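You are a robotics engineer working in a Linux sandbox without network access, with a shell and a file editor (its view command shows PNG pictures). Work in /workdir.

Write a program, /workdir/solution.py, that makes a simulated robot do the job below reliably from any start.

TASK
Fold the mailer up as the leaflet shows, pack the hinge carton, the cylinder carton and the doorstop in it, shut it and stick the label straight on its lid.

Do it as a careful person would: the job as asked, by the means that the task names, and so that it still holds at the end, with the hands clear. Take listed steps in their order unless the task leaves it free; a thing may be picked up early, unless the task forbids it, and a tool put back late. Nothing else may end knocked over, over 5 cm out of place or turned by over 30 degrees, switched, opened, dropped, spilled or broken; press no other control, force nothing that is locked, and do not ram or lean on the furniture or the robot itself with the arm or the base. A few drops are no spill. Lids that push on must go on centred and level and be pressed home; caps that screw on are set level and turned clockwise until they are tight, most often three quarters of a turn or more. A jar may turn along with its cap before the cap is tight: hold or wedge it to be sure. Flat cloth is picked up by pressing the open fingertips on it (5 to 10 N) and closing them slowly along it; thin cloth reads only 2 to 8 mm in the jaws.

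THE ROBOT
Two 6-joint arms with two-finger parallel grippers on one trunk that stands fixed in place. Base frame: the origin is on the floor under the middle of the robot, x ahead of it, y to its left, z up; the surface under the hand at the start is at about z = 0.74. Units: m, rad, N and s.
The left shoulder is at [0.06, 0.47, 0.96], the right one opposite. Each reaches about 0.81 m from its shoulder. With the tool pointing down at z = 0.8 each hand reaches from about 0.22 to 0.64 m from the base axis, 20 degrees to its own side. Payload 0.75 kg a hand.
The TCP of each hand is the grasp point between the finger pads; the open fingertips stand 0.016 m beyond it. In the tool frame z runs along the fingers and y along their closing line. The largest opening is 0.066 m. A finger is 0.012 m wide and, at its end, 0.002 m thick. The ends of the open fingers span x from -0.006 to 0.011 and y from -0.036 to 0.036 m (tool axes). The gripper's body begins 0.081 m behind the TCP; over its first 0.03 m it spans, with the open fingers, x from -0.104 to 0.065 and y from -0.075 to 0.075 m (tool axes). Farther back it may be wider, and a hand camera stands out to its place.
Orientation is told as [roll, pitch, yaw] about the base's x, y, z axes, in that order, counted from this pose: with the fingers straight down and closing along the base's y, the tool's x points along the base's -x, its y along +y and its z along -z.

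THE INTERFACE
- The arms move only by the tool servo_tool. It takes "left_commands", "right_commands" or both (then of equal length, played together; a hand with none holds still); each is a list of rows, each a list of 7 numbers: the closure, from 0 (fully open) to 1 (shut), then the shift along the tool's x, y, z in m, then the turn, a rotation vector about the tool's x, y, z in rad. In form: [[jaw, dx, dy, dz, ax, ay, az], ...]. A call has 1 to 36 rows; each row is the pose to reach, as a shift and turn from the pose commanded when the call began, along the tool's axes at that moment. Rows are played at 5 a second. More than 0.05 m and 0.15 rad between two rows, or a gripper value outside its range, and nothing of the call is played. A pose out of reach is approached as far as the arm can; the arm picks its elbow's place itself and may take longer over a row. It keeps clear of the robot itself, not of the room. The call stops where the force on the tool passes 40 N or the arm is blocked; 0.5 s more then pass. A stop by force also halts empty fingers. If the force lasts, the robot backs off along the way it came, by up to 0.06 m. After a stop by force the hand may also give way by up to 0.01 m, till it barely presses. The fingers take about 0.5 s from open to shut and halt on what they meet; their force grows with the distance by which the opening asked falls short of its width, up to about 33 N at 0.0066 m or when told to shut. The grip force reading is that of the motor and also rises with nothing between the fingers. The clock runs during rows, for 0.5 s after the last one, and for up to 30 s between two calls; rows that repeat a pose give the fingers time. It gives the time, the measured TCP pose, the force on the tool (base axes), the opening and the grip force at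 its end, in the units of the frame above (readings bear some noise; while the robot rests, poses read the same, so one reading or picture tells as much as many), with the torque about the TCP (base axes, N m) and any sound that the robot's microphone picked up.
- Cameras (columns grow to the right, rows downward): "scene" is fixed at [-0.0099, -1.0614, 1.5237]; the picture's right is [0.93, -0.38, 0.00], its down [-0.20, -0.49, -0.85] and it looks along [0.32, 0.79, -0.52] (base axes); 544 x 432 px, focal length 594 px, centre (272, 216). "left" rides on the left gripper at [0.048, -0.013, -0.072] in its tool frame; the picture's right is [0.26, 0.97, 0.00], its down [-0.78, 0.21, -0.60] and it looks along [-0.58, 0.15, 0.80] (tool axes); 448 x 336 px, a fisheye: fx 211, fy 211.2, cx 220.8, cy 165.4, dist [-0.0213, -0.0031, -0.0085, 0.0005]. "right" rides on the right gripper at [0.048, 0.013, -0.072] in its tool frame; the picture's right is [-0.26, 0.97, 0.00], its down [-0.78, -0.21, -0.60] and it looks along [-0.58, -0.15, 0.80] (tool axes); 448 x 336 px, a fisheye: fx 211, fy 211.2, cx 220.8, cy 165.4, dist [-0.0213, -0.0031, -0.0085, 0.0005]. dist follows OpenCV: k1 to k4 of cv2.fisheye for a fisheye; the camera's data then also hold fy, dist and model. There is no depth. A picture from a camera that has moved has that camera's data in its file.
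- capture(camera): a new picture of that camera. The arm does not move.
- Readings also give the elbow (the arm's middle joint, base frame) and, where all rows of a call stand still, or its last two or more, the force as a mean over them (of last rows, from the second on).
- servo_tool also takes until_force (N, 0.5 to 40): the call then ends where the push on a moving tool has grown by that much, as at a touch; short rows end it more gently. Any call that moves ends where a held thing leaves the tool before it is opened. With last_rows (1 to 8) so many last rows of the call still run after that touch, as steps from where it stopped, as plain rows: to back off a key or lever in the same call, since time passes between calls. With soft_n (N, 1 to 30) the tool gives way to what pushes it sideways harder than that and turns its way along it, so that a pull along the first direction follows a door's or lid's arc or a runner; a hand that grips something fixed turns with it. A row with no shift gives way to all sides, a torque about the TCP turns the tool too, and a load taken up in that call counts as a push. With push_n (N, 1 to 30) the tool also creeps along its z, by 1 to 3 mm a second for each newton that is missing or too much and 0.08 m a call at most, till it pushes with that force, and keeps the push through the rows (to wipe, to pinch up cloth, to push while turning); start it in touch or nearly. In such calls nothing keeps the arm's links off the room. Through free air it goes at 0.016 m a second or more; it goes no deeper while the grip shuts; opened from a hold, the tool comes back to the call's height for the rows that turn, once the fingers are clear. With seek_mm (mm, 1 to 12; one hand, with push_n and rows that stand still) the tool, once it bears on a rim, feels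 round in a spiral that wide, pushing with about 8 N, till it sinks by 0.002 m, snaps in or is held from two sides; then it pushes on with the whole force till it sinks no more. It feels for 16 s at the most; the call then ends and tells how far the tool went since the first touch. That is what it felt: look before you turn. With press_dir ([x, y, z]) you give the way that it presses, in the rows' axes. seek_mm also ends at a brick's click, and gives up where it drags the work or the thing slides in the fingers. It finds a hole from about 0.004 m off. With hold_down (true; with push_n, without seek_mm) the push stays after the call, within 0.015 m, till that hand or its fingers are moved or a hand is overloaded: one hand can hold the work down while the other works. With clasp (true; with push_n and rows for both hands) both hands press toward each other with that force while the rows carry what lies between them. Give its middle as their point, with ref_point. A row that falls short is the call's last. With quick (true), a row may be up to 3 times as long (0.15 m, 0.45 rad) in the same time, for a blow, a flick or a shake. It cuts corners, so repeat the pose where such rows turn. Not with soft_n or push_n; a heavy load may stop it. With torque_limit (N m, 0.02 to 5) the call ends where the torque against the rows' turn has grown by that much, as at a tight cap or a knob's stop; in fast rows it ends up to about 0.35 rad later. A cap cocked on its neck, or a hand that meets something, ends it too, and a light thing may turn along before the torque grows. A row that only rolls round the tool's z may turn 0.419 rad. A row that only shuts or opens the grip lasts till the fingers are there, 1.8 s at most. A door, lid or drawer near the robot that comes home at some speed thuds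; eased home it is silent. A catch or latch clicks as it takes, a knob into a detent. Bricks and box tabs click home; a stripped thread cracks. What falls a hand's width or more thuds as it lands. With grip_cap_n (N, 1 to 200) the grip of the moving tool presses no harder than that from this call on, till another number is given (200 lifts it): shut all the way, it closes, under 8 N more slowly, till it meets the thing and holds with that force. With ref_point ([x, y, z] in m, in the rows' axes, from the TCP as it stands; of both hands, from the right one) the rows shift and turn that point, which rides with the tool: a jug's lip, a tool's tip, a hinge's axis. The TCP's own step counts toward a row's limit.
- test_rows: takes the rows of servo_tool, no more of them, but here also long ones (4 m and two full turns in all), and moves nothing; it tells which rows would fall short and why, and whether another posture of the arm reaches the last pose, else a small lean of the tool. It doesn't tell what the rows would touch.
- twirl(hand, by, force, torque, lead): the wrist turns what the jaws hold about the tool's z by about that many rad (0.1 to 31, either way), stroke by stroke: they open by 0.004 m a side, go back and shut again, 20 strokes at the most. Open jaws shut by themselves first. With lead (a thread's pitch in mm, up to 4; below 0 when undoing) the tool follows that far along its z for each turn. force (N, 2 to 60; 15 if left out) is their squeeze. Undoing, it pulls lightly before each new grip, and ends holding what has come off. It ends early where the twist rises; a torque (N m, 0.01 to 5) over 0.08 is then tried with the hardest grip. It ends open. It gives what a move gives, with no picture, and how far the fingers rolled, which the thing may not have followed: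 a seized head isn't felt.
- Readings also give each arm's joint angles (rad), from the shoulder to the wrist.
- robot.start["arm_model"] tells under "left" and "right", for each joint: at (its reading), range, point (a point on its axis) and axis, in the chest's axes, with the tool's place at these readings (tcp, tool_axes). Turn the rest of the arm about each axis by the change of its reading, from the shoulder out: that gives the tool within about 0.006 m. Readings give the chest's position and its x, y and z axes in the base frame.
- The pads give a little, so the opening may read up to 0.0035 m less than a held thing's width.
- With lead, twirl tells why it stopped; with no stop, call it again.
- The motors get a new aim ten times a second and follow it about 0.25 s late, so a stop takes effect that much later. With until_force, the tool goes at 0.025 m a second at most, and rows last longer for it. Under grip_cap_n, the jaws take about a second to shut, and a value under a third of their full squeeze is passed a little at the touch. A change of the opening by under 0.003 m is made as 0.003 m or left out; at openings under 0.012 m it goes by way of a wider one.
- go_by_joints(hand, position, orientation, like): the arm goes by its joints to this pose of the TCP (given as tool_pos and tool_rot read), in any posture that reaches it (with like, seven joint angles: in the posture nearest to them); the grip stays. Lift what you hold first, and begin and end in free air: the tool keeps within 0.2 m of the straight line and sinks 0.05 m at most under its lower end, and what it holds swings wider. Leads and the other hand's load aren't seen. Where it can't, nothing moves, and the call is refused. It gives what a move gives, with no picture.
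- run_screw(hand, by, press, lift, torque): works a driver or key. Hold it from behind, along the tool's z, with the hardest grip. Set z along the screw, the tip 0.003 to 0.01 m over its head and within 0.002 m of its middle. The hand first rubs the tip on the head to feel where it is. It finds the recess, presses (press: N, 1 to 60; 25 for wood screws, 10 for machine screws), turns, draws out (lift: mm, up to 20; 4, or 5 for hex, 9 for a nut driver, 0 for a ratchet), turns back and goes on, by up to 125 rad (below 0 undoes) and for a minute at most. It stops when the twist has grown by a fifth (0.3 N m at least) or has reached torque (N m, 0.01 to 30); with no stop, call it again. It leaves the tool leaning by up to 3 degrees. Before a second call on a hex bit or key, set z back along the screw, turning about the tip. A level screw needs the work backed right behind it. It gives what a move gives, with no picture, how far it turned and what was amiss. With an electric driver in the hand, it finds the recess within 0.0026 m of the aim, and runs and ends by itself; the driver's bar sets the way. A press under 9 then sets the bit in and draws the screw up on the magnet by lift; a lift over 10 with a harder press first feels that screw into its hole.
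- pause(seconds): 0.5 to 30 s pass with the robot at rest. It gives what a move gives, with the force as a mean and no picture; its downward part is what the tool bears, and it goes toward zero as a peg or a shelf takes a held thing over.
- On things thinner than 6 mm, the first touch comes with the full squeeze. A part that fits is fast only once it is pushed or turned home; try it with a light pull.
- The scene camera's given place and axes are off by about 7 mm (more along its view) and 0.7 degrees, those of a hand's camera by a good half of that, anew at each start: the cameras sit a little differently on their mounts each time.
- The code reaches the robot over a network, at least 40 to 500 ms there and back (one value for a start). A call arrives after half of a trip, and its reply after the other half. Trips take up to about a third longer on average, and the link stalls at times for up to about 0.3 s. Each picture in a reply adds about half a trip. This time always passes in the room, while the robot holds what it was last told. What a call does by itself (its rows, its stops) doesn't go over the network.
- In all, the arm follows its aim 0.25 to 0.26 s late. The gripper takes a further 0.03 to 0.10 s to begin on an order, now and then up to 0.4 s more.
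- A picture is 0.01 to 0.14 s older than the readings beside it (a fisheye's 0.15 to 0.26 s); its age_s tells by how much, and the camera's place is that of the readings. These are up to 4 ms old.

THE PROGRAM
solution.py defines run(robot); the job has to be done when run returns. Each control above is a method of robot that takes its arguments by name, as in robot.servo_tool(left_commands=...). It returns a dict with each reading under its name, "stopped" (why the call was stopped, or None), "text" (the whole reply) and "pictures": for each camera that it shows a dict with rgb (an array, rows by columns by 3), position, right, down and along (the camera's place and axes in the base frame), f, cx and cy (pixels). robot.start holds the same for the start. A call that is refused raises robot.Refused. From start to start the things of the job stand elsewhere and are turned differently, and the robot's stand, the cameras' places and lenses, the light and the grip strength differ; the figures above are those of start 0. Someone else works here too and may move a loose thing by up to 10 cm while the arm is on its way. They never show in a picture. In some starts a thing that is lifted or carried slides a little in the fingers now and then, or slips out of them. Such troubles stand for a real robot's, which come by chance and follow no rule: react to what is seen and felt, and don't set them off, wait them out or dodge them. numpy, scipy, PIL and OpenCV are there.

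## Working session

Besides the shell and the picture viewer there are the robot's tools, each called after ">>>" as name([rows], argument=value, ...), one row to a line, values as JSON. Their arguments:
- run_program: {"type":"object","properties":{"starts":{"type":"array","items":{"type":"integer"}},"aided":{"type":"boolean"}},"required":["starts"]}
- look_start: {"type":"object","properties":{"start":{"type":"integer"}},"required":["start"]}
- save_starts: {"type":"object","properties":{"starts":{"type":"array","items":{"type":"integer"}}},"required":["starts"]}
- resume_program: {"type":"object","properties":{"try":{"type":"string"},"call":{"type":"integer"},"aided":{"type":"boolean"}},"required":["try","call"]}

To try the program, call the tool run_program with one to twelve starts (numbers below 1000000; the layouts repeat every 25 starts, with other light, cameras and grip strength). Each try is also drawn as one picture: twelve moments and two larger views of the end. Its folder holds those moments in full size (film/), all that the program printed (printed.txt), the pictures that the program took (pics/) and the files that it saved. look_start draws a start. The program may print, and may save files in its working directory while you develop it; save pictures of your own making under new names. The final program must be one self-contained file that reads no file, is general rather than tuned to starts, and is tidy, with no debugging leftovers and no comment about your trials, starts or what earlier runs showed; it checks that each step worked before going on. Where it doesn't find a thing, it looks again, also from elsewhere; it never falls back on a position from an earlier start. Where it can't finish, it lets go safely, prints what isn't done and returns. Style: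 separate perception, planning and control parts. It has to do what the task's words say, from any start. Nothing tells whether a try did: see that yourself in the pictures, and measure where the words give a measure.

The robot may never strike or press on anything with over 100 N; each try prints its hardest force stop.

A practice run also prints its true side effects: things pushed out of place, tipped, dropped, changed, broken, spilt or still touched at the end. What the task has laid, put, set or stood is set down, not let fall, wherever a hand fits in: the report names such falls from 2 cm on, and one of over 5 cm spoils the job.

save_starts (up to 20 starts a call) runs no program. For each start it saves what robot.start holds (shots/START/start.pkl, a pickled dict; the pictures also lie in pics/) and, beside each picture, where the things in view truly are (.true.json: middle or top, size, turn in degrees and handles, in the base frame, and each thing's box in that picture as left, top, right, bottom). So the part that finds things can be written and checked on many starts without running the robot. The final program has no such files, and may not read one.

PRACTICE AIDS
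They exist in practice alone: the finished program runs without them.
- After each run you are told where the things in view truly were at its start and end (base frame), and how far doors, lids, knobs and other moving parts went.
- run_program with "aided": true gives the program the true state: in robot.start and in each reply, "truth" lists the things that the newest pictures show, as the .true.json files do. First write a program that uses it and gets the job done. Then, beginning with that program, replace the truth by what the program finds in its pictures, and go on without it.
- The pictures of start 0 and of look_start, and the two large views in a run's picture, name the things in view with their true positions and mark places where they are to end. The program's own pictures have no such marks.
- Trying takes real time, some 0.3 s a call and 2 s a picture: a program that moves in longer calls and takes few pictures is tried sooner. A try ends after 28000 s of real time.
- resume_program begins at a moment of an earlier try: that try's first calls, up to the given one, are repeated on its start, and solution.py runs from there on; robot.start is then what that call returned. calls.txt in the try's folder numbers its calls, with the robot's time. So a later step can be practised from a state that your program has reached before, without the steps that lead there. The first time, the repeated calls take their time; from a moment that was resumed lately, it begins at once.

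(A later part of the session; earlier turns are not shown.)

```bash
cd /workdir; ls runs | tail -15; wc -l src/*.py; cat runs/074_start14/log.txt | head -120
```

```text
071_start23
071_start4
071_start9
072_start23
073_start9
074_start1
074_start14
074_start17
074_start18
074_start2
074_start20
074_start22
074_start23
074_start4
074_start9
   375 src/a_geometry.py
   585 src/b_perception.py
   250 src/c_control.py
   645 src/d_planning.py
   699 src/e_job.py
  2554 total
== 0 find everything call 0 t=0 real 0
  fit hinge carton 0.82 [327. 532. -89.] d[ 0. -3.  2.] z0.749 t0
  fit cylinder carton 0.91 [374. 418. -76.] d[ 1. -3.  0.] z0.75 t0
  fit doorstop 0.90 [276. 422.   0.] d[ 2. -2.  0.] z0.75 t0
  fit label 0.80 [ 493. -201.    0.] d[7. 2. 0.] z0.815 t0
== 1 fold the back wall call 21 t=32 real 79
    22 idle right moved [0. 1. 1.] Fz-3
  [25] drag:331<prepare:315 lr 0.83 0.81 [340.  86. -27.] d[ 3. -2.  0.]
    27 drag:336<prepare:315 lr at[  1. 127.   3.] off[1. 2. 6.] o65.8 Fz16
    28 drag:337<prepare:315 lr at[-46.  94.   4.] off[7. 2. 6.] o66.1 Fz2
  [31] drag:342<prepare:315 lr 0.87 0.87 [338.  76. -10.] d[ 3. -1.  0.]
    32 idle right moved [1. 1. 2.] Fz-4
  [34] hold_down:374<fold_wall:403 r 0.83 [339.  75. -10.] d[ 4. -2.  0.]
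    35 hold_down:375<fold_wall:403 r at[   1. -210.   16.] off[1. 2. 3.] o66.1 Fz4
    36 hold_down:376<fold_wall:403 r at[   2. -211.    6.] off[2. 1. 9.] o66.1 Fz22
    felt right -3.1
    37 hold_down:378<fold_wall:403 r at[   2. -211.    3.] off[2. 1. 7.] o66.1 Fz11
  [39] fold_wall:405<attempt:174 l 0.86 [340.  75. -10.] d[ 5. -2.  0.]
    40 prise:386<fold_wall:407 l at[ 95. 131.  14.] off[-0.  0.  1.] o66.1 Fz3
    41 prise:387<fold_wall:407 l at[ 95. 130.   6.] off[-0.  0.  4.] o66.1 Fz13
    felt left -0.3
    42 prise:389<fold_wall:407 l at[ 95. 121.   9.] off[0. 0. 3.] o66.1 Fz2
    43 prise:390<fold_wall:407 l at[ 98. 120.   5.] off[ 3. -3. 11.] o66.1 Fz17
    44 prise:391<fold_wall:407 l at[100. 125.   5.] off[ 5.  1. 10.] o56.0 Fz17
    45 prise:392<fold_wall:407 l at[100. 121.  16.] off[5. 2. 6.] o54.6 Fz8
  [47] prise:395<fold_wall:407 l 0.81 [341.  75. -11.] d[ 3. -1.  0.]
    49 prise:387<fold_wall:407 l at[ 94. 130.   6.] off[-1.  1.  4.] o66.1 Fz11
    felt left 0.0
    50 prise:389<fold_wall:407 l at[ 96. 121.  10.] off[1. 0. 4.] o65.8 Fz1
    51 prise:390<fold_wall:407 l at[ 99. 121.   6.] off[ 5. -3. 12.] o65.8 Fz14
    52 prise:391<fold_wall:407 l at[101. 125.   5.] off[ 6.  2. 11.] o55.7 Fz15
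    53 prise:392<fold_wall:407 l at[101. 120.  17.] off[6. 2. 7.] o54.6 Fz8
  [55] prise:395<fold_wall:407 l 0.83 [344.  74. -12.] d[ 4. -1.  0.]
    57 prise:387<fold_wall:407 l at[ 94. 130.   5.] off[-1.  1.  4.] o66.1 Fz12
    felt left 0.0
    58 prise:389<fold_wall:407 l at[ 97. 121.  10.] off[ 2. -0.  4.] o65.8 Fz2
    59 prise:390<fold_wall:407 l at[ 99. 120.   6.] off[ 4. -3. 12.] o65.8 Fz17
    60 prise:391<fold_wall:407 l at[101. 124.   5.] off[ 6.  1. 11.] o55.4 Fz16
    61 prise:392<fold_wall:407 l at[101. 120.  17.] off[6. 2. 6.] o54.3 Fz9
  [63] prise:395<fold_wall:407 l 0.84 [346.  73. -12.] d[ 3. -1. -0.]
Setback: the left back ear does not come off the table.
    64 let_go:76<fold_wall:406 r at[   3. -210.    3.] off[1. 1. 7.] o66.1 Fz7
    66 idle right moved [ 1. -0.  3.] Fz-4
  [71] fold_wall:406<attempt:174 lr 0.92 0.89 [346.  72. -12.] d[ 4. -2. -0.]
== 1 fold the back wall AGAIN call 71 t=124 real 172
    72 idle right moved [-1.  2.  2.] Fz-2
    73 idle left moved [ 1. -2.  0.] Fz1
  [75] drag:331<prepare:315 lr 0.86 0.79 [346.  72. -12.] d[ 4. -2. -0.]
    77 drag:336<prepare:315 lr at[  1. 126.   3.] off[1. 1. 6.] o66.1 Fz18
    78 drag:337<prepare:315 lr at[-35. 117.   3.] off[5. 1. 5.] o66.1 Fz1
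  [81] drag:342<prepare:315 lr 0.84 0.83 [342.  74.  -5.] d[ 3. -2.  0.]
    82 idle right moved [0. 0. 2.] Fz-4
  [84] hold_down:374<fold_wall:403 r 0.82 [344.  74.  -5.] d[ 5. -2. -0.]
    85 hold_down:375<fold_wall:403 r at[   0. -211.   16.] off[0. 1. 3.] o66.1 Fz3
    86 hold_down:376<fold_wall:403 r at[   2. -211.    4.] off[1. 1. 6.] o66.1 Fz16
    felt right -0.4
    87 hold_down:378<fold_wall:403 r at[   2. -211.    3.] off[1. 1. 8.] o66.1 Fz19
  [89] fold_wall:405<attempt:174 l 0.87 [343.  74.  -5.] d[ 4. -2. -0.]
    90 prise:386<fold_wall:407 l at[ 96. 131.  15.] off[1. 0. 2.] o66.1 Fz4
    91 prise:387<fold_wall:407 l at[ 94. 130.   6.] off[-1.  0.  4.] o66.1 Fz11
    felt left -0.2
    92 prise:389<fold_wall:407 l at[ 95. 121.  10.] off[ 0. -0.  3.] o66.1 Fz2
    93 prise:390<fold_wall:407 l at[ 98. 121.   6.] off[ 3. -2. 11.] o66.1 Fz16
    94 prise:391<fold_wall:407 l at[ 99. 124.   5.] off[ 4.  1. 10.] o58.5 Fz15
    95 prise:392<fold_wall:407 l at[ 99. 121.  17.] off[4. 2. 6.] o56.0 Fz10
  [97] prise:395<fold_wall:407 l 0.77 [345.  74.  -6.] d[ 4. -2.  0.]
    99 prise:387<fold_wall:407 l at[ 94. 130.   5.] off[-1.  0.  4.] o66.1 Fz11
    felt left 0.4
    100 prise:389<fold_wall:407 l at[ 97. 120.   9.] off[ 2. -1.  3.] o66.1 Fz3
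    101 prise:390<fold_wall:407 l at[ 98. 120.   6.] off[ 3. -3. 11.] o66.1 Fz17
    102 prise:391<fold_wall:407 l at[100. 123.   6.] off[ 5. -0. 11.] o59.1 Fz16
    103 prise:392<fold_wall:407 l at[100. 120.  17.] off[5. 2. 6.] o56.3 Fz10
  [105] prise:395<fold_wall:407 l 0.79 [347.  74.  -6.] d[ 4. -1. -0.]
    107 prise:387<fold_wall:407 l at[ 94. 130.   6.] off[-1.  1.  4.] o66.1 Fz13
    felt left -0.1
    108 prise:389<fold_wall:407 l at[ 96. 120.  10.] off[ 2. -1.  4.] o66.1 Fz2
    109 prise:390<fold_wall:407 l at[ 99. 121.   6.] off[ 4. -3. 11.] o66.1 Fz17
    110 prise:391<fold_wall:407 l at[101. 124.   5.] off[ 6.  1. 11.] o56.0 Fz16
    111 prise:392<fold_wall:407 l at[100. 121.  16.] off[5. 2. 6.] o54.6 Fz9
  [113] prise:395<fold_wall:407 l 0.75 [349.  74.  -7.] d[ 3. -1.  0.]
Setback: the left back ear does not come off the table.
    114 let_go:76<fold_wall:406 r at[   4. -211.    3.] off[2. 2. 8.] o66.1 Fz18
    116 idle right moved [1. 1. 2.] Fz-6
  [121] fold_wall:406<attempt:174 lr 0.92 0.93 [349.  73.  -7.] d[ 3. -1.  0.]
== 1 fold the back wall AGAIN call 121 t=202 real 257
    122 idle right moved [1. 2. 2.] Fz-4
  [125] drag:331<prepare:315 lr 0.82 0.78 [349.  73.  -7.] d[ 3. -1.  0.]
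    127 drag:336<prepare:315 lr at[  0. 125.   3.] off[0. 0. 5.] o66.1 Fz16
    128 drag:337<prepare:315 lr at[-24. 119.   3.] off[8. 1. 5.] o66.1 Fz1
  [131] drag:342<prepare:315 lr 0.84 0.82 [341.  72.  -3.] d[ 3. -1. -0.]
    132 idle right moved [1. 0. 3.] Fz-4
  fit cylinder carton 0.97 [374. 419. -76.] d[ 1. -2.  0.] z0.75 t0
    138 pick:266<clear_way:304 l at[ 15. 348.   4.] off[ 1. -1. -0.] o41.4 Fz4
    138 idle right moved [1. 1. 2.] Fz-3
    139 pick:267<clear_way:304 l at[ 13. 348.  38.] off[-1. -0. -2.] o41.4 Fz-7
    140 idle right moved [0. 1. 3.] Fz-3
    144 put:282<park:295 l at[ 72. 388.   5.] off[-1.  1.  0.] o41.4 Fz4
    145 put:284<park:295 l at[ 71. 389.   5.] off[-2.  1. -2.] o48.4 Fz-2
    146 put:285<park:295 l at[ 74. 388.  63.] off[ 1.  0. -1.] o48.4 Fz-5
    148 idle left moved [-2.  0. -0.] Fz-2
  [149] hold_down:374<fold_wall:403 r 0.87 [342.  71.  -3.] d[ 4. -2. -0.]
    150 hold_down:375<fold_wall:403 r at[   1. -211.   16.] off[1. 1. 3.] o66.1 Fz5
    151 hold_down:376<fold_wall:403 r at[   1. -211.    3.] off[1. 1. 6.] o66.1 Fz12
    felt right 0.1
    152 hold_down:378<fold_wall:403 r at[   1. -211.    3.] off[1. 0. 7.] o66.1 Fz18
  [154] fold_wall:405<attempt:174 l 0.83 [342.  72.  -3.] d[ 4. -2. -0.]
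    155 prise:386<fold_wall:407 l at[ 95. 131.  14.] off[0. 0. 1.] o66.1 Fz3
    156 prise:387<fold_wall:407 l at[ 94. 131.   5.] off[-1.  2.  3.] o66.1 Fz16
    felt left 0.4
    157 prise:389<fold_wall:407 l at[ 96. 122.   8.] off[1. 1. 2.] o66.1 Fz4
    158 prise:390<fold_wall:407 l at[ 98. 122.   5.] off[ 3. -2. 10.] o66.1 Fz19
    159 prise:391<fold_wall:407 l at[100. 122.   6.] off[ 5. -1. 11.] o62.7 Fz18
    160 prise:392<fold_wall:407 l at[ 99. 117.  17.] off[ 4. -2.  6.] o54.9 Fz7
  [162] prise:395<fold_wall:407 l 0.77 [344.  72.  -4.] d[ 4. -1.  0.]
    164 prise:387<fold_wall:407 l at[ 94. 131.   6.] off[-1.  1.  4.] o66.1 Fz13
    felt left -0.1
    165 prise:389<fold_wall:407 l at[ 96. 121.   9.] off[1. 0. 3.] o66.1 Fz3
    166 prise:390<fold_wall:407 l at[ 99. 120.   6.] off[ 4. -4. 11.] o66.1 Fz19
    167 prise:391<fold_wall:407 l at[100. 121.   6.] off[ 5. -2. 11.] o62.7 Fz17
    168 prise:392<fold_wall:407 l at[100. 115.  17.] off[ 5. -4.  6.] o54.6 Fz9
```

```bash
cd /workdir; cat src/e_job.py
```

```text
# ======================================================================================
# The job
# ======================================================================================

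class Worker:
    """What the robot knows of the bench, and the moves of its hands over it."""

    def __init__(self, robot):
        self.rig = Rig(robot)
        self.things = [Thing("hinge carton", (85, 52, 18), "blue"), Thing("cylinder carton", (75, 42, 20), "yellow"),
                       Thing("doorstop", (38, 38, 20), "red", taper=0.7)]
        self.label = Thing("label", (80, 62, 0), "white", level=0.075)
        self.fixed, self.locked = [], set()

    @property
    def estimator(self):
        return self.rig.estimator

    @property
    def mailer(self):
        return self.estimator.mailer

    def loose(self, but=None):
        """The things that lie on the table."""
        return [thing for thing in self.things if thing is not but and thing.place is not None and thing.level == 0]

    def placed(self, hand, hold):
        """A hold laid out for the left hand in the mailer's frame, for either hand in the base frame."""
        return hold.sided(hand).moved(self.mailer.base)

    def obstacles(self, hand, but=None, loaded=False):
        other = self.rig.arms[OTHER[hand]]
        return Obstacles([self.mailer.cloud(), arm_cloud(self.estimator, other.hand, other.q, other.opening),
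                          *self.fixed, *map(thing_cloud, self.loose(but))], loaded)

    def travel(self, hand, goal, load=None):
        """Take a hand through free air to a hold in the base frame."""
        arm, end = self.rig.arms[hand], self.estimator.joints_for(hand, goal)
        if end is None:
            raise Setback(f"the {hand} arm cannot reach {np.round(goal.p, 3)}")
        obstacles = self.obstacles(hand, load, load is not None)
        for margin in (0.022, 0.012, 0.005):
            route = find_route(self.estimator, hand, arm.q, end, arm.opening if load else goal.opening, obstacles, margin)
            if route:
                return self.check(self.rig.follow(hand, route, goal.opening, carrying=load is not None))
        raise Setback(f"the {hand} hand finds no free way to {np.round(goal.p, 3)}")

    def goto(self, hand, hold):
        self.travel(hand, self.placed(hand, hold))

    def move(self, hand, holds, speed=0.14, newtons=0, **options):
        """Take a hand straight through holds in the base frame, bearing down with a force if one is given."""
        if newtons:
            holds, options["touching"] = [self.rig.pressing(hand, hold, newtons) for hold in holds], True
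        self.check(self.rig.move({hand: holds}, speed, **options))

    def stroke(self, hand, holds, speed=0.14, newtons=0, **options):
        self.move(hand, [self.placed(hand, hold) for hold in holds], speed, newtons, **options)

    @staticmethod
    def check(stop):
        if stop:
            raise Setback(stop)

    def rise(self, hand, by=0.07):
        self.move(hand, [self.rig.aim(hand).shifted(EZ * by)])

    def let_go(self):
        """After a setback: open whatever grips, and back both hands out of the work."""
        for hand in HANDS:
            hold = self.rig.tip(hand)
            hold = hold.opened(min(hold.opening + 0.016, MAX_OPENING))
            if self.obstacles(hand).clearance(hold) < 0.025:
                self.rig.grip(hand, closure(hold.opening), grip_cap_n=200)
                for way in ([hold.backed(0.05), hold.backed(0.06).shifted(EZ * 0.04)], [hold.shifted(EZ * 0.06)]):
                    if self.rig.joint_path(hand, way):
                        self.rig.move({hand: way}, 0.06)
                        break

    def lock(self, angles):
        """Take note that some creases can no longer move."""
        self.estimator.expect(angles, 1)
        self.locked |= set(angles)

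    def observe(self, views):
        """Fit the mailer to views, searching for it if need be. Return whether it was found."""
        before = self.estimator.x, self.estimator.P
        for reach in (0, 0.02, 0.06):
            self.estimator.x, self.estimator.P = before[0].copy(), before[1].copy()
            if reach:
                self.estimator.search(views, reach, reach * 5)
            if np.mean([self.estimator.observe(view) for view in views]) > (0.65 if reach else 0.5):
                return True
        self.estimator.x, self.estimator.P = before
        return False

    def see(self, hand, slide=0.004):
        """Align a hand with the mailer by its own camera. Tell if the mailer has moved since the hand set out."""
        before = self.mailer.base
        self.estimator.loosen(slide, slide * 5, dict.fromkeys(self.unlocked(), 2))
        self.observe([self.rig.look(hand)])
        shift, spin = before.gap(self.mailer.base)
        if shift > 0.02 or spin > 8 * DEG:
            raise Setback("the mailer has moved")

    def unlocked(self):
        """The creases that have been folded, or bear weight, and may still give."""
        return [name for name in HINGES if name not in self.locked
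                and abs(self.mailer.degrees("back" if name == "lid" else name)) > 3]

    def stand_by(self, hand, holds=VIEWPOINTS):
        """Go to the first of some holds that the hand can get to."""
        for hold in holds:
            goal = self.placed(hand, hold)
            if slack(self.estimator, hand, [goal]) > 0.1 and self.obstacles(hand).clearance(goal) > 0.02:
                with contextlib.suppress(Setback):
                    return self.travel(hand, goal)

    def view_from(self, hand, holds=VIEWPOINTS):
        self.stand_by(hand, holds)
        self.rig.wait()
        return self.rig.look(hand)

    def inspect(self, doubtful, viewpoints=VIEWPOINTS):
        """Look the mailer over with both hands. `doubtful` lists the angles that some creases may have."""
        doubtful = {name: angles for name, angles in doubtful.items() if name not in self.locked}
        before = self.estimator.x, self.estimator.P
        for k in range(3):
            self.estimator.x, self.estimator.P = before[0].copy(), before[1].copy()
            views = [self.view_from(hand, viewpoints[k:] + VIEWPOINTS) for hand in HANDS]
            if self.estimator.refit(views, doubtful, self.unlocked(), 0.012 + 0.025 * k) > 0.6 - 0.07 * k:
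                return views
        raise Setback("the mailer is not to be made out")


class Job(Worker):
    """The steps of the work. Each is checked by eye, and tried again if it has not worked."""

    TRIES = 4
    SLOTS = {"hinge carton": 38, "cylinder carton": -43, "doorstop": -6}

    def __init__(self, robot):
        super().__init__(robot)
        self.done, self.tries, self.sites, self.table = set(), collections.Counter(), None, None

    def steps(self):
        """Each step's name, and a function that has one go at it and tells whether it has worked."""
        steps = {"find everything": self.survey}
        for wall in ("back", "front"):
            steps[f"fold the {wall} wall"] = functools.partial(self.fold_wall, wall)
        for hand in HANDS:
            for wall in ("front", "back"):
                steps[f"fold the {hand} {wall} ear"] = functools.partial(self.fold_ear, hand, wall)
        steps["roll the left side"], steps["roll the right side"] = self.roll_left_side, self.roll_right_side
        for thing in self.things:
            steps[f"pack the {thing.name}"] = functools.partial(self.pack, thing)
        for hand in HANDS:
            steps[f"fold the {hand} wing"] = functools.partial(self.fold_wing, hand)
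        return {**steps, "fold the tuck flap": self.fold_tuck, "shut the lid": self.shut_lid,
                "stick the label on": self.stick_label}

    def undone(self):
        return [name for name in self.steps() if name not in self.done]

    def work(self):
        """Have a go at the first step that is not done, till all are, or one has been tried too often."""
        while self.undone() and self.tries[self.undone()[0]] < self.TRIES:
            self.attempt(self.undone()[0])

    def attempt(self, name):
        try:
            if self.steps()[name](self.tries[name]):
                self.done.add(name)
        except Setback as setback:
            print(f"Setback, trying to {name}: {setback}.")
            self.let_go()
        self.tries[name] += 1

    @contextlib.contextmanager
    def changing(self, outcome, doubtful=None, viewpoints=VIEWPOINTS):
        """Round a piece of handling that should bring creases to the angles in `outcome`: afterwards,
        also after a setback, the hands come away and look at what has become of the mailer."""
        before = {name: self.mailer.degrees(name) for name in outcome}
        try:
            yield
        except Setback as setback:
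            print(f"Setback: {setback}.")
            self.let_go()
        self.estimator.expect(outcome, 6)
        spans = {name: sorted((before[name], outcome[name])) for name in outcome}
        self.inspect({**{name: np.arange(low - 10, high + 15, 5) for name, (low, high) in spans.items()},
                      **(doubtful or {})}, viewpoints)

    # ---- finding things ----

    def survey(self, attempt):
        """Find the blank, calibrate the arms on it, then find everything else."""
        self.rig.reset_calibration()
        rig, estimator = self.rig, self.estimator
        views = [rig.view(name, data) for name, data in rig.robot.start["pictures"].items() if not attempt]
        for hold in LOOKOUTS:
            hold = hold.shifted(EY * 0.06 * (0, 1, -1, 0)[attempt]).moved(on_table(0, 0, 0))
            self.check(rig.move({hand: [hold.sided(hand)] for hand in HANDS}, rest=2))
            views += [rig.look(hand) for hand in HANDS]
        place, _ = match_blank(views, np.arange(-60, 61, 5) * DEG, within((0.32, 0), 0.32))
        estimator.expect_place(place, 0.03, 0.1)
        frame = on_table(np.clip(place[0], 0.33, 0.37), np.clip(place[1], -0.05, 0.05), place[2] * 0.3)
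        close, shares = [], []
        for k, hold in enumerate(CALIBRATION):
            self.check(rig.move({hand: [hold.sided(hand).moved(frame)] for hand in HANDS}, rest=2))
            for hand in HANDS:
                close.append(rig.look(hand))
                shares.append((estimator.observe_flat if k < 2 else estimator.observe)(close[-1]))
        if sorted(shares)[attempt] < 0.55:
            return False
        for hand in HANDS:
            estimator.fit_fingers([view for view in close if view.name == hand])
        estimator.fix_calibration()
        views += close
        for view in views:
            estimator.place(view)
        for thing in self.things:
            thing.find(views, lambda x, y: (x > 0.15) & (x < 0.8) & (y > -0.1) & (y < 0.7))
        self.label.find(views, lambda x, y: (x > 0.2) & (x < 0.75) & (y > -0.65) & (y < -0.08))
        if any(thing.place is None for thing in self.things + [self.label]):
            return False
        self.label.place[2] = wrap(self.label.place[2], np.pi)
        self.fixed = [leaflet_cloud(find_leaflet(views)[0]), feeder_cloud(self.label.place)]
        self.table, self.sites = TableTop(views), Sites(estimator, STEPS, self.fixed)
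        return True

    def relocate(self, thing, views):
        """Find a thing on the table: where it was, near there, or anywhere. Tell whether it has stayed put."""
        before, thing.level = thing.place, 0.0
        if thing.fit(views, before) > 0.6 or thing.find(views, within(before, 0.14)) > 0.55:
            return np.linalg.norm(thing.place[:2] - before[:2]) < 0.015 and abs(wrap(thing.place[2] - before[2], np.pi)) < 0.2
        for hold in LOOKOUTS + SEARCHES:
            self.travel("left", hold.moved(on_table(0, 0, 0)))
            self.rig.wait()
            views = views + [self.rig.look("left")]
            if thing.find(views, lambda x, y: (x > 0.15) & (np.abs(y) < 0.75)) > 0.55:
                return False
        raise Setback(f"the {thing.name} is nowhere to be seen")

    # ---- moving things ----

    def pick(self, thing):
        """Take a thing off the table with the left hand. Return the grasp, and its pitch if it suits the box."""
        for _ in range(5):
            obstacles = Obstacles([*self.fixed, *map(thing_cloud, self.loose(thing)), self.mailer.cloud()])
            choice = choose_grasp(self.estimator, thing, obstacles)
            if choice is None:
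                raise Setback(f"the {thing.name} is out of reach")
            grasp, before = choice[0], thing.pose
            self.travel("left", grasp.moved(before).shifted(EZ * 0.07))
            self.rig.wait()
            if not self.relocate(thing, [self.rig.look("left")]):
                continue
            there = min((grasp.moved(thing.pose @ Pose(R=turn(EZ * half))) for half in (0, np.pi)),
                        key=lambda hold: hold.gap(self.rig.tip("left"))[1])
            self.move("left", [there.shifted(EZ * 0.028)])
            self.rig.settle("left", there.shifted(EZ * 0.028))
            self.move("left", [there], 0.06, rest=1)
            if abs(self.rig.grip("left", SHUT, grip_cap_n=10) - thing.size[1] + 0.002) < 0.005:
                self.move("left", [there.opened(0).shifted(EZ * 0.035)], 0.08, carrying=True)
                return choice
            self.move("left", [there, there.shifted(EZ * 0.07)], grip_cap_n=200)
        raise Setback(f"the {thing.name} is not to be gripped")

    def put(self, thing, hold, above):
        """Carry the thing in hand to a hold, coming down from a height, and set it down there."""
        hold = hold.opened(0)
        try:
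            self.travel("left", hold.shifted(EZ * above), thing)
            self.move("left", [hold.shifted(EZ * 0.022)], 0.1, carrying=True)
        except Setback:
            thing.place = np.r_[self.rig.tip("left").p[:2], thing.place[2]]
            raise
        self.rig.settle("left", hold.shifted(EZ * 0.022))
        self.move("left", [hold], 0.04, touching=True, rest=1)
        hold = hold.opened(min(thing.size[1] + 0.007, MAX_OPENING))
        self.move("left", [hold.shifted(EZ * 0.002)], 0.5, rest=2, grip_cap_n=200)
        self.move("left", [hold.shifted(EZ * 0.03), hold.shifted(EZ * max(above, 0.06))], 0.1)

    def park(self, thing, grasp, course):
        """Set the thing in hand down where it is out of the way, and easy to pick up for packing."""
        others = cKDTree(np.vstack([*self.fixed, *map(thing_cloud, self.loose(thing))]))

        def room(points):
            return np.minimum(room_for(course, self.mailer.place, points), others.query(points)[0])

        place = parking_place(self.estimator, thing, grasp, room, self.table)
        self.put(thing, grasp.moved(on_table(*place)), 0.035)
        thing.place = place

    def clear_way(self, course):
        for _ in range(2 * len(self.things)):
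            rooms = {thing: room_for(course, self.mailer.place, thing_cloud(thing)).min() for thing in self.loose()}
            if not rooms or min(rooms.values()) > 0.013:
< truncated lines 302-391 >
....rock[0].opening), grip_cap_n=3)
            self.stroke(hand, work.rock[1:], newtons=11, spin=0.5)
            self.stroke(hand, work.clear, grip_cap_n=200, rest=2)
            self.estimator.expect({ear: 5}, 8)
            self.see(hand, 0.003)
        if self.mailer.degrees(ear) < 3:
            raise Setback(f"the {ear} does not come off the table")

    def fold_wall(self, wall, attempt):
        work = self.prepare(wall)
        hand, ear = work.hand, f"{work.hand} {wall} ear"
        self.stand_by(hand)
        self.hold_down(OTHER[hand], work.holder, 13)
        self.goto(hand, work.approach[0])
        self.see(hand)
        with self.changing({wall: 62, ear: -5}, {ear: range(-30, 41, 5), **({"lid": range(-20, 11, 5)} if wall == "back" else {})}):
            self.prise(work, ear)
            scoop = work.scoop_under(self.mailer.degrees(ear))
            self.goto(hand, scoop[0])
            self.stroke(hand, scoop[1:2])
            self.rig.settle(hand, self.placed(hand, scoop[1]))
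            self.stroke(hand, scoop[2:], 0.03, touching=True)
            self.stroke(hand, work.lift, 0.04, rest=2)
            self.stroke(hand, work.fold, 0.05, spin=0.4, touching=True)
            self.stroke(hand, work.ease, 0.05, spin=0.4)
            self.stroke(hand, work.leave, 0.08)
            self.estimator.expect({wall: 62}, 6)
            self.rise(OTHER[hand])
        return self.mailer.degrees(wall) > 45

    def fold_ear(self, hand, wall, attempt):
        ear = f"{hand} {wall} ear"
        work = self.prepare(ear)
        self.stand_by(hand)
        self.hold_down(OTHER[hand], work.holder, 12)
        self.see(hand, 0.003)
        angle = self.mailer.degrees(wall) - (4 if wall == "front" else 8)
        there, back = work.stroke(angle, 168 + 3 * attempt)
        self.goto(hand, there[0])
        with self.changing({ear: 83}):
            self.stroke(hand, there[1:], 0.07)
            self.stroke(hand, back, 0.12)
            self.estimator.expect({ear: 83}, 6)
            self.rise(OTHER[hand])
        return self.mailer.degrees(ear) > 80 - 2 * attempt

    def pinch_front(self, hand):
        """Take the front wall from above and stand it up."""
        way = front_take(-61.5 - 63 * np.cos(self.mailer.angle["front"]))
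        self.goto(hand, way[0])
        self.see(hand)
        self.stroke(hand, way[1:2])
        self.stroke(hand, way[2:], 0.06)
        if not 0.0006 < self.rig.grip(hand, SHUT, grip_cap_n=20) < 0.006:
            raise Setback("the front wall is not between the fingers")
        self.estimator.expect({"front": 88}, 2)

    def roll(self, hand):
        """Stand a side up, roll it over the ears and work its tabs into their slots. Tell whether they clicked."""
        side = SIDE_FOLD
        self.rig.heard = ""
        self.stroke(hand, side.stand, 0.07)
        self.stroke(hand, side.roll, 0.045, touching=True, grip_cap_n=200)
        self.stroke(hand, side.squeeze, 0.03, touching=True, rest=3)
        for hold in side.rock:
            if "click" not in self.rig.heard:
                self.stroke(hand, [hold], spin=0.15, touching=True, rest=2)
        self.stroke(hand, side.squeeze[1:] + side.leave)
        return "click" in self.rig.heard

    def crease_left_side(self):
        """The right hand lifts the front wall, for the left one to get under the side and bend it up."""
        side, front = SIDE_FOLD, self.mailer.degrees("front")
        self.stand_by("left")
        with self.changing({"left outer": 37}, {"front": range(40, 76, 5)}):
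            self.pinch_front("right")
            self.goto("left", side.first_scoop[0])
            self.see("left")
            self.stroke("right", [front_hold(z=84)])
            self.stroke("left", side.first_scoop[1:], 0.06)
            self.stroke("right", [front_hold()], 0.05, 3)
            self.stroke("left", side.crease, 0.08)
            self.stroke("left", side.back_off, 0.1)
            self.stroke("right", front_leave(-80), 0.1, grip_cap_n=200)
            self.estimator.expect({"front": max(front, 64), "left outer": 37}, 8)

    def clamp_walls(self, clamp):
        """The right hand lies across its two ears, which keeps both walls upright. Tell whether they stay so."""
        self.goto("right", clamp[0])
        self.pinch_front("left")
        self.stroke("left", [front_hold()], 0.03, 2)
        self.stroke("right", clamp[1:2])
        self.stroke("right", clamp[2:], 0.03, 7, rest=2)
        self.stroke("left", front_leave(-64), 0.1, grip_cap_n=200)
        self.estimator.expect({"front": 86, "back": 90, "left outer": 32}, 6)
        view = self.view_from("left", VIEWPOINTS[1:])
        self.estimator.refit([view], {"front": range(60, 96, 5), "back": range(45, 96, 5)}, self.unlocked(), 0.004)
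        return min(self.mailer.degrees("front"), self.mailer.degrees("back")) > 79

    def roll_left_side(self, attempt):
        self.prepare("left side")
        self.inspect({"left outer": range(0, 56, 5), **dict.fromkeys(EARS, range(45, 106, 5))})
        sunk = {f"fold the {ear}" for ear in EARS if self.mailer.degrees(ear) < 78 - 2 * attempt}
        self.done -= sunk
        if not sunk and self.mailer.degrees("left outer") < 22:
            self.crease_left_side()
        if sunk or self.mailer.degrees("left outer") < 22:
            return False
        side, clamp = SIDE_FOLD, SIDE_FOLD.clamping(self.mailer.degrees("back") - 4)
        with self.changing({}, {"front": range(50, 96, 5), "back": range(40, 96, 5), "left outer": range(20, 96, 5)}):
            if self.clamp_walls(clamp):
                self.goto("left", side.low_scoop[0])
                self.stroke("left", side.low_scoop[1:], 0.06)
                if self.roll("left"):
                    self.lock({"front": 90, "back": 90, **rolled_side("left")})
            self.stroke("right", [clamp[-1].shifted(EZ * 0.03), clamp[-1].shifted(EZ * 0.07 + EY * 0.05)])
        return "left outer" in self.locked

    def roll_right_side(self, attempt):
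        work, side = self.prepare("right side"), SIDE_FOLD
        self.stand_by("right")
        self.pinch_wall(work.pinch)
        self.see("right")
        self.goto("right", side.high_scoop[0])
        self.stroke("left", work.tilt, spin=0.3, touching=True)
        self.stroke("right", side.high_scoop[1:], 0.08)
        self.stroke("left", work.tilt[-2::-1], spin=0.25, touching=True)
        self.stroke("left", [work.pinch], 0.03, 3)
        clicked = self.roll("right")
        if clicked:
            self.lock(rolled_side("right"))
        self.release_wall()
        self.inspect({})
        return clicked

    # ---- packing ----

    def pack(self, thing, attempt):
        course = self.sites.course("box", self.mailer.place)
        self.prepare("box")
        self.travel("right", LOOKOUTS[0].sided("right").moved(on_table(0, 0, 0)))
        if thing.round:
            self.goto("left", in_box(-6, 90))
            self.see("left")
            self.stroke("left", [in_box(-6, 30)])
            self.stroke("left", [in_box(-6, 8)], 0.06)
            self.stroke("left", [in_box(-6, 8, 52)], 0.04, rest=2)
            self.stroke("left", [in_box(-6, 10, 42), in_box(-6, 100, 42)])
        grasp, pitch = self.pick(thing)
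        if pitch is None:
            self.park(thing, grasp, course)
            grasp, pitch = self.pick(thing)
        self.estimator.loosen(0.004, 0.02)
        slot = in_box(self.SLOTS[thing.name], 4 + CARD / MM, 0, pitch or 8)
        self.move("left", [self.rig.aim("left").shifted(EZ * 0.05)], carrying=True)
        self.put(thing, self.placed("left", slot), 0.095)
        thing.level, thing.place = CARD, np.r_[self.placed("left", slot).p[:2], self.mailer.place[2]]
        view = self.view_from("left", [in_box(0, 130, 66).shifted(-EX * 0.01)])
        return thing.fit([view], thing.place) > 0.4

    # ---- shutting the lid ----

    def pinch_lid(self, hand):
        way = top_pinch(0)
        self.goto(hand, way[0])
        self.see(hand)
        self.stroke(hand, way[1:])
        self.rig.settle(hand, self.placed(hand, way[-1]))
        if not 0.0006 < self.rig.grip(hand, SHUT, grip_cap_n=200) < 0.006:
            raise Setback("the lid is not between the fingers")
        self.estimator.expect({"lid": 0, "tuck": 0}, 2)

    def release_lid(self, hand):
        self.stroke(hand, [hold.opened(0.04) for hold in top_pinch(0)[::-1]], 0.2)

    def fold_wing(self, hand, attempt):
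        wing = f"{hand} wing"
        self.prepare("box")
        self.stand_by(hand)
        self.pinch_lid(OTHER[hand])
        self.see(hand)
        there, back = wing_sweep(174 + 3 * attempt)
        self.goto(hand, there[0])
        with self.changing({wing: 85}):
            self.stroke(hand, there[1:], 0.07)
            self.stroke(hand, back, 0.12)
            self.estimator.expect({wing: 85}, 6)
            self.release_lid(OTHER[hand])
        return self.mailer.degrees(wing) > 80 - 2 * attempt

    def fold_tuck(self, attempt):
        self.pinch_lid("left")
        self.goto("right", TUCK_TAKE[0])
        self.see("right")
        with self.changing({"lid": 27, "tuck": 42}, viewpoints=[TUCK_VIEW]):
            self.stroke("right", TUCK_TAKE[1:], 0.06)
            self.rig.settle("right", self.placed("right", TUCK_TAKE[-1]))
            if not 0.0006 < self.rig.grip("right", SHUT) < 0.006:
                raise Setback("the tuck flap is not between the fingers")
            self.release_lid("left")
            self.goto("left", at((-10, 200, 190), leaning(-70, 35, -90), 0))
            self.stroke("right", TUCK_FOLD, 0.06, spin=0.45, touching=True, rest=1)
            self.stroke("right", TUCK_LEAVE[:1], rest=1)
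            self.stroke("right", TUCK_LEAVE[1:], 0.08)
        return self.mailer.degrees("tuck") > 28

    def shut_lid(self, attempt):
        self.goto("left", BACKSTOP[0])
        self.stroke("left", BACKSTOP[1:], 0.04, touching=True, rest=1)
        self.see("right", 0.003)
        fold, shut = lid_cradle(self.mailer.degrees("lid"), 45)
        self.goto("right", fold[0])
        with self.changing({"lid": 91, "tuck": 89}):
            self.stroke("right", fold[1:] + shut[:2], 0.04, touching=True)
            self.stroke("right", shut[2:], 0.03, 6, rest=2)
            self.stroke("right", [shut[2].backed(0.06)], 0.06)
            self.estimator.expect(SHUT_LID, 2)
            self.stroke("left", [BACKSTOP[0], BACKSTOP[0].backed(0.06)], 0.06)
        if self.mailer.degrees("lid") > 84:
            self.lock(SHUT_LID)
        return "lid" in self.locked

    # ---- the label ----

    def take_label(self, grip):
        """Pinch the label's free end and peel it off the feeder."""
        label = self.label
        under, pinch, peel = grip.take(label.level / MM)
        self.travel("right", under[0].shifted(EZ * 0.06 - EX * 0.02).moved(on_table(*label.place)))
        self.rig.wait()
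        if label.fit([self.rig.look("right")], label.place) < 0.5:
            self.travel("right", LOOKOUTS[0].sided("right").moved(on_table(0, 0, 0)))
            self.rig.wait()
            if label.find([self.rig.look("right")], within(label.place, 0.14)) < 0.5:
                raise Setback("the label is not on the feeder")
            label.place[2] = wrap(label.place[2], np.pi)
            self.travel("right", under[0].shifted(EZ * 0.06 - EX * 0.02).moved(on_table(*label.place)))
        feeder = on_table(*label.place)
        self.move("right", [under[0].shifted(-EX * 0.012).moved(feeder)], 0.08)
        self.move("right", [hold.moved(feeder) for hold in under], 0.04, rest=1)
        self.move("right", [hold.moved(feeder) for hold in pinch], 0.03, rest=3)
        self.move("right", [hold.moved(feeder) for hold in peel], 0.04)

    def label_slip(self, grip):
        """How the label sits in the pinch, as the change of the hand's pose that makes up for it."""
        base = self.mailer.base
        showings = [holds for holds in grip.showings()
                    if min(slack(self.estimator, hand, [hold.moved(base)]) for hand, hold in zip(HANDS[::-1], holds)) > 0.1]
        for shown, viewpoint in showings[:3]:
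            self.travel("right", shown.moved(base), self.label)
            view = self.view_from("left", [viewpoint])
            place, share = self.label.match([view], self.rig.tip("right") @ grip.in_hand(), np.zeros(3))
            self.stand_by("left", VIEWPOINTS[1:])
            if share > 0.6:
                return grip.in_hand() @ in_plane(*place).inverse() @ grip.in_hand().inverse()
        raise Setback("the label is not in the hand")

    def lay_label(self, grip):
        """Lay the label on the lid, far end first; the left hand keeps the mailer in place as the right one leaves."""
        over, down = grip.lay(LID_LEVEL)
        slip = self.label_slip(grip)
        self.travel("right", over.shifted(EZ * 0.03).moved(self.mailer.base @ LABEL_SPOT), self.label)
        self.see("right")
        spot = self.mailer.base @ LABEL_SPOT

        def fitted(holds):
            return [Hold(spot @ hold @ slip, hold.opening) for hold in holds]

        self.move("right", fitted([over]), 0.06)
        self.rig.settle("right", fitted([over])[0])
        self.move("right", fitted(down), 0.03, touching=True, rest=1)
        self.travel("left", LID_HOLD.shifted(EZ * 0.035).moved(spot))
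        self.move("left", [LID_HOLD.shifted(EZ * 0.01).moved(spot)])
        self.move("left", [LID_HOLD.moved(spot)], 0.03, 10)
        self.move("right", fitted(grip.leave(LID_LEVEL)), 0.03)
        self.rise("left", 0.05)

    def find_label_on_lid(self):
        """The label's place in the mailer's frame, or None if it is not on the lid."""
        views = self.inspect({})
        place, share = self.label.match(views, self.mailer.base.shifted(EZ * LID_LEVEL * MM), np.r_[LABEL_SPOT.p[:2], 0])
        return place if share > 0.5 else None

    def stick_label(self, attempt):
        if not attempt or self.find_label_on_lid() is None:
            grip = choose_label_grip(self.estimator, self.label, self.mailer.base)
            self.stand_by("left", VIEWPOINTS[2:])
            self.take_label(grip)
            self.lay_label(grip)
        place = self.find_label_on_lid()
        if place is None:
            return False
        self.stand_by("left", VIEWPOINTS[1:])
        spot = self.mailer.base @ in_plane(*place)
        self.travel("right", DABS[0].shifted(EZ * 0.03).moved(spot))
        for dab in DABS:
            dab = dab.moved(spot)
            self.move("right", [dab.shifted(EZ * 0.012)], 0.1)
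            self.move("right", [dab], 0.04, 5)
            self.move("right", [dab.shifted(EZ * 0.012)], 0.06)
        place = self.find_label_on_lid()
        return place is not None and abs(place[2]) < 8 * DEG


def run(robot):
    job = Job(robot)
    job.work()
    undone = job.undone()
    print(f"Not done: {', '.join(undone)}." if undone else "The mailer is folded, packed, shut and labelled.")
```

```bash
cd /workdir; sed -n 298,395p src/e_job.py
```

```text
    def clear_way(self, course):
        for _ in range(2 * len(self.things)):
            rooms = {thing: room_for(course, self.mailer.place, thing_cloud(thing)).min() for thing in self.loose()}
            if not rooms or min(rooms.values()) > 0.013:
                return
            thing = min(rooms, key=rooms.get)
            self.park(thing, self.pick(thing)[0], course)

    def prepare(self, step):
        """Make room for a step, and bring the mailer to where it can be done. Return the way to do it."""
        half_rolled = 10 < self.mailer.degrees("left outer") and "left outer" not in self.locked
        for moves in range(8):
            course = self.sites.course(step, self.mailer.place, 0.7 * moves + 4 * half_rolled)
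            site, work = course[0]
            self.clear_way(course)
            if (site == self.mailer.place).all():
                return work
            (self.tow if self.mailer.degrees("left inner") > 60 else self.drag)(site)
        raise Setback("the mailer does not come to a place where the hands reach it")

    def drag(self, site):
        """Both hands bear on the card and slide it over the table."""
        site = site + np.r_[unit((site - self.mailer.place)[:2]) * 4 * MM, 0]       # the arms give by that much
        for share in (1, 0.6, 0.3):
            places = between(self.mailer.place, self.mailer.place + (site - self.mailer.place) * share)
            pads = {hand: choose_pad(self.estimator, hand, self.mailer, places, self.fixed) for hand in HANDS}
            if None not in pads.values():
                break
        else:
            raise Setback("the hands find no place to bear on the card")
        for hand in HANDS:
            self.goto(hand, pads[hand].shifted(EZ * 0.05))
        self.estimator.loosen(0.004, 0.02)
        self.observe([self.rig.look(hand) for hand in HANDS])
        places = between(self.mailer.place, places[-1])
        paths = {hand: [pads[hand].sided(hand).moved(on_table(*place)) for place in places] for hand in HANDS}
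        self.check(self.rig.move({hand: [path[0].shifted(EZ * 0.01)] for hand, path in paths.items()}))
        paths = {hand: [self.rig.pressing(hand, hold, 10) for hold in path] for hand, path in paths.items()}
        self.check(self.rig.move({hand: path[:1] for hand, path in paths.items()}, 0.03, touching=True))
        self.check(self.rig.move({hand: path[1:] for hand, path in paths.items()}, 0.05, touching=True, spin=0.25))
        self.check(self.rig.move({hand: [self.rig.tip(hand).shifted(EZ * 0.07)] for hand in HANDS}, 0.1, rest=2))
        self.estimator.expect_place(places[-1], 0.01, 0.05)
        views = [self.rig.look(hand) for hand in HANDS]
        self.estimator.search(views, 0.015, 0.08)
        if not self.observe(views):
            self.inspect({})

    def pinch_wall(self, pinch):
        """The left hand takes the finished double wall."""
        self.goto("left", pinch.opened(0.04).backed(0.075))
        self.see("left")
        self.stroke("left", [pinch.opened(0.04).backed(0.04), pinch.opened(0.03)], 0.1)
        if not 0.004 < self.rig.grip("left", SHUT, grip_cap_n=200) < 0.016:
            raise Setback("the double wall is not between the fingers")

    def release_wall(self):
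        hold = self.rig.tip("left").opened(0.03)
        self.rig.grip("left", closure(hold.opening))
        self.move("left", [hold.backed(0.075)])

    def tow(self, site):
        """The left hand takes the double wall and slides the mailer over the table."""
        places = between(self.mailer.place, site)
        pinch = max(WALL_PINCHES, key=lambda hold: slack(self.estimator, "left", [hold], table_frames(places)).min())
        self.stand_by("right", VIEWPOINTS[2:] + VIEWPOINTS)
        self.pinch_wall(pinch)
        self.travel("right", LOOKOUTS[0].sided("right").moved(on_table(0, 0, 0)))
        self.move("left", [pinch.moved(on_table(*place)) for place in places[1:]], 0.06, spin=0.3, rest=1)
        self.estimator.expect_place(site, 0.005, 0.05)
        self.release_wall()
        self.inspect({})

    # ---- folding the tray ----

    def hold_down(self, hand, hold, newtons):
        self.goto(hand, hold.shifted(EZ * 0.07))
        self.see(hand)
        self.stroke(hand, [hold.shifted(EZ * 0.01)])
        self.stroke(hand, [hold], 0.03, 10)
        self.rig.felt(hand, TABLE_Z + CARD)
        self.stroke(hand, [hold], 0.03, newtons)

    def prise(self, work, ear):
        """Bend an ear up, till it stays far enough off the table for a finger to get under it."""
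        hand = work.hand
        for _ in range(3):
            if self.mailer.degrees(ear) + self.mailer.degrees(work.wall) / 2 > 6.5:
                return
            self.stroke(hand, work.approach)
            self.stroke(hand, work.touch[:1], 0.02, 5)
            self.rig.felt(hand, TABLE_Z)
            self.stroke(hand, work.touch[1:], 0.02, touching=True)
            self.stroke(hand, [work.rock[0].opened(MAX_OPENING)], 0.05, 11)
            self.rig.grip(hand, closure(work.rock[0].opening), grip_cap_n=3)
            self.stroke(hand, work.rock[1:], newtons=11, spin=0.5)
            self.stroke(hand, work.clear, grip_cap_n=200, rest=2)
            self.estimator.expect({ear: 5}, 8)
            self.see(hand, 0.003)
```

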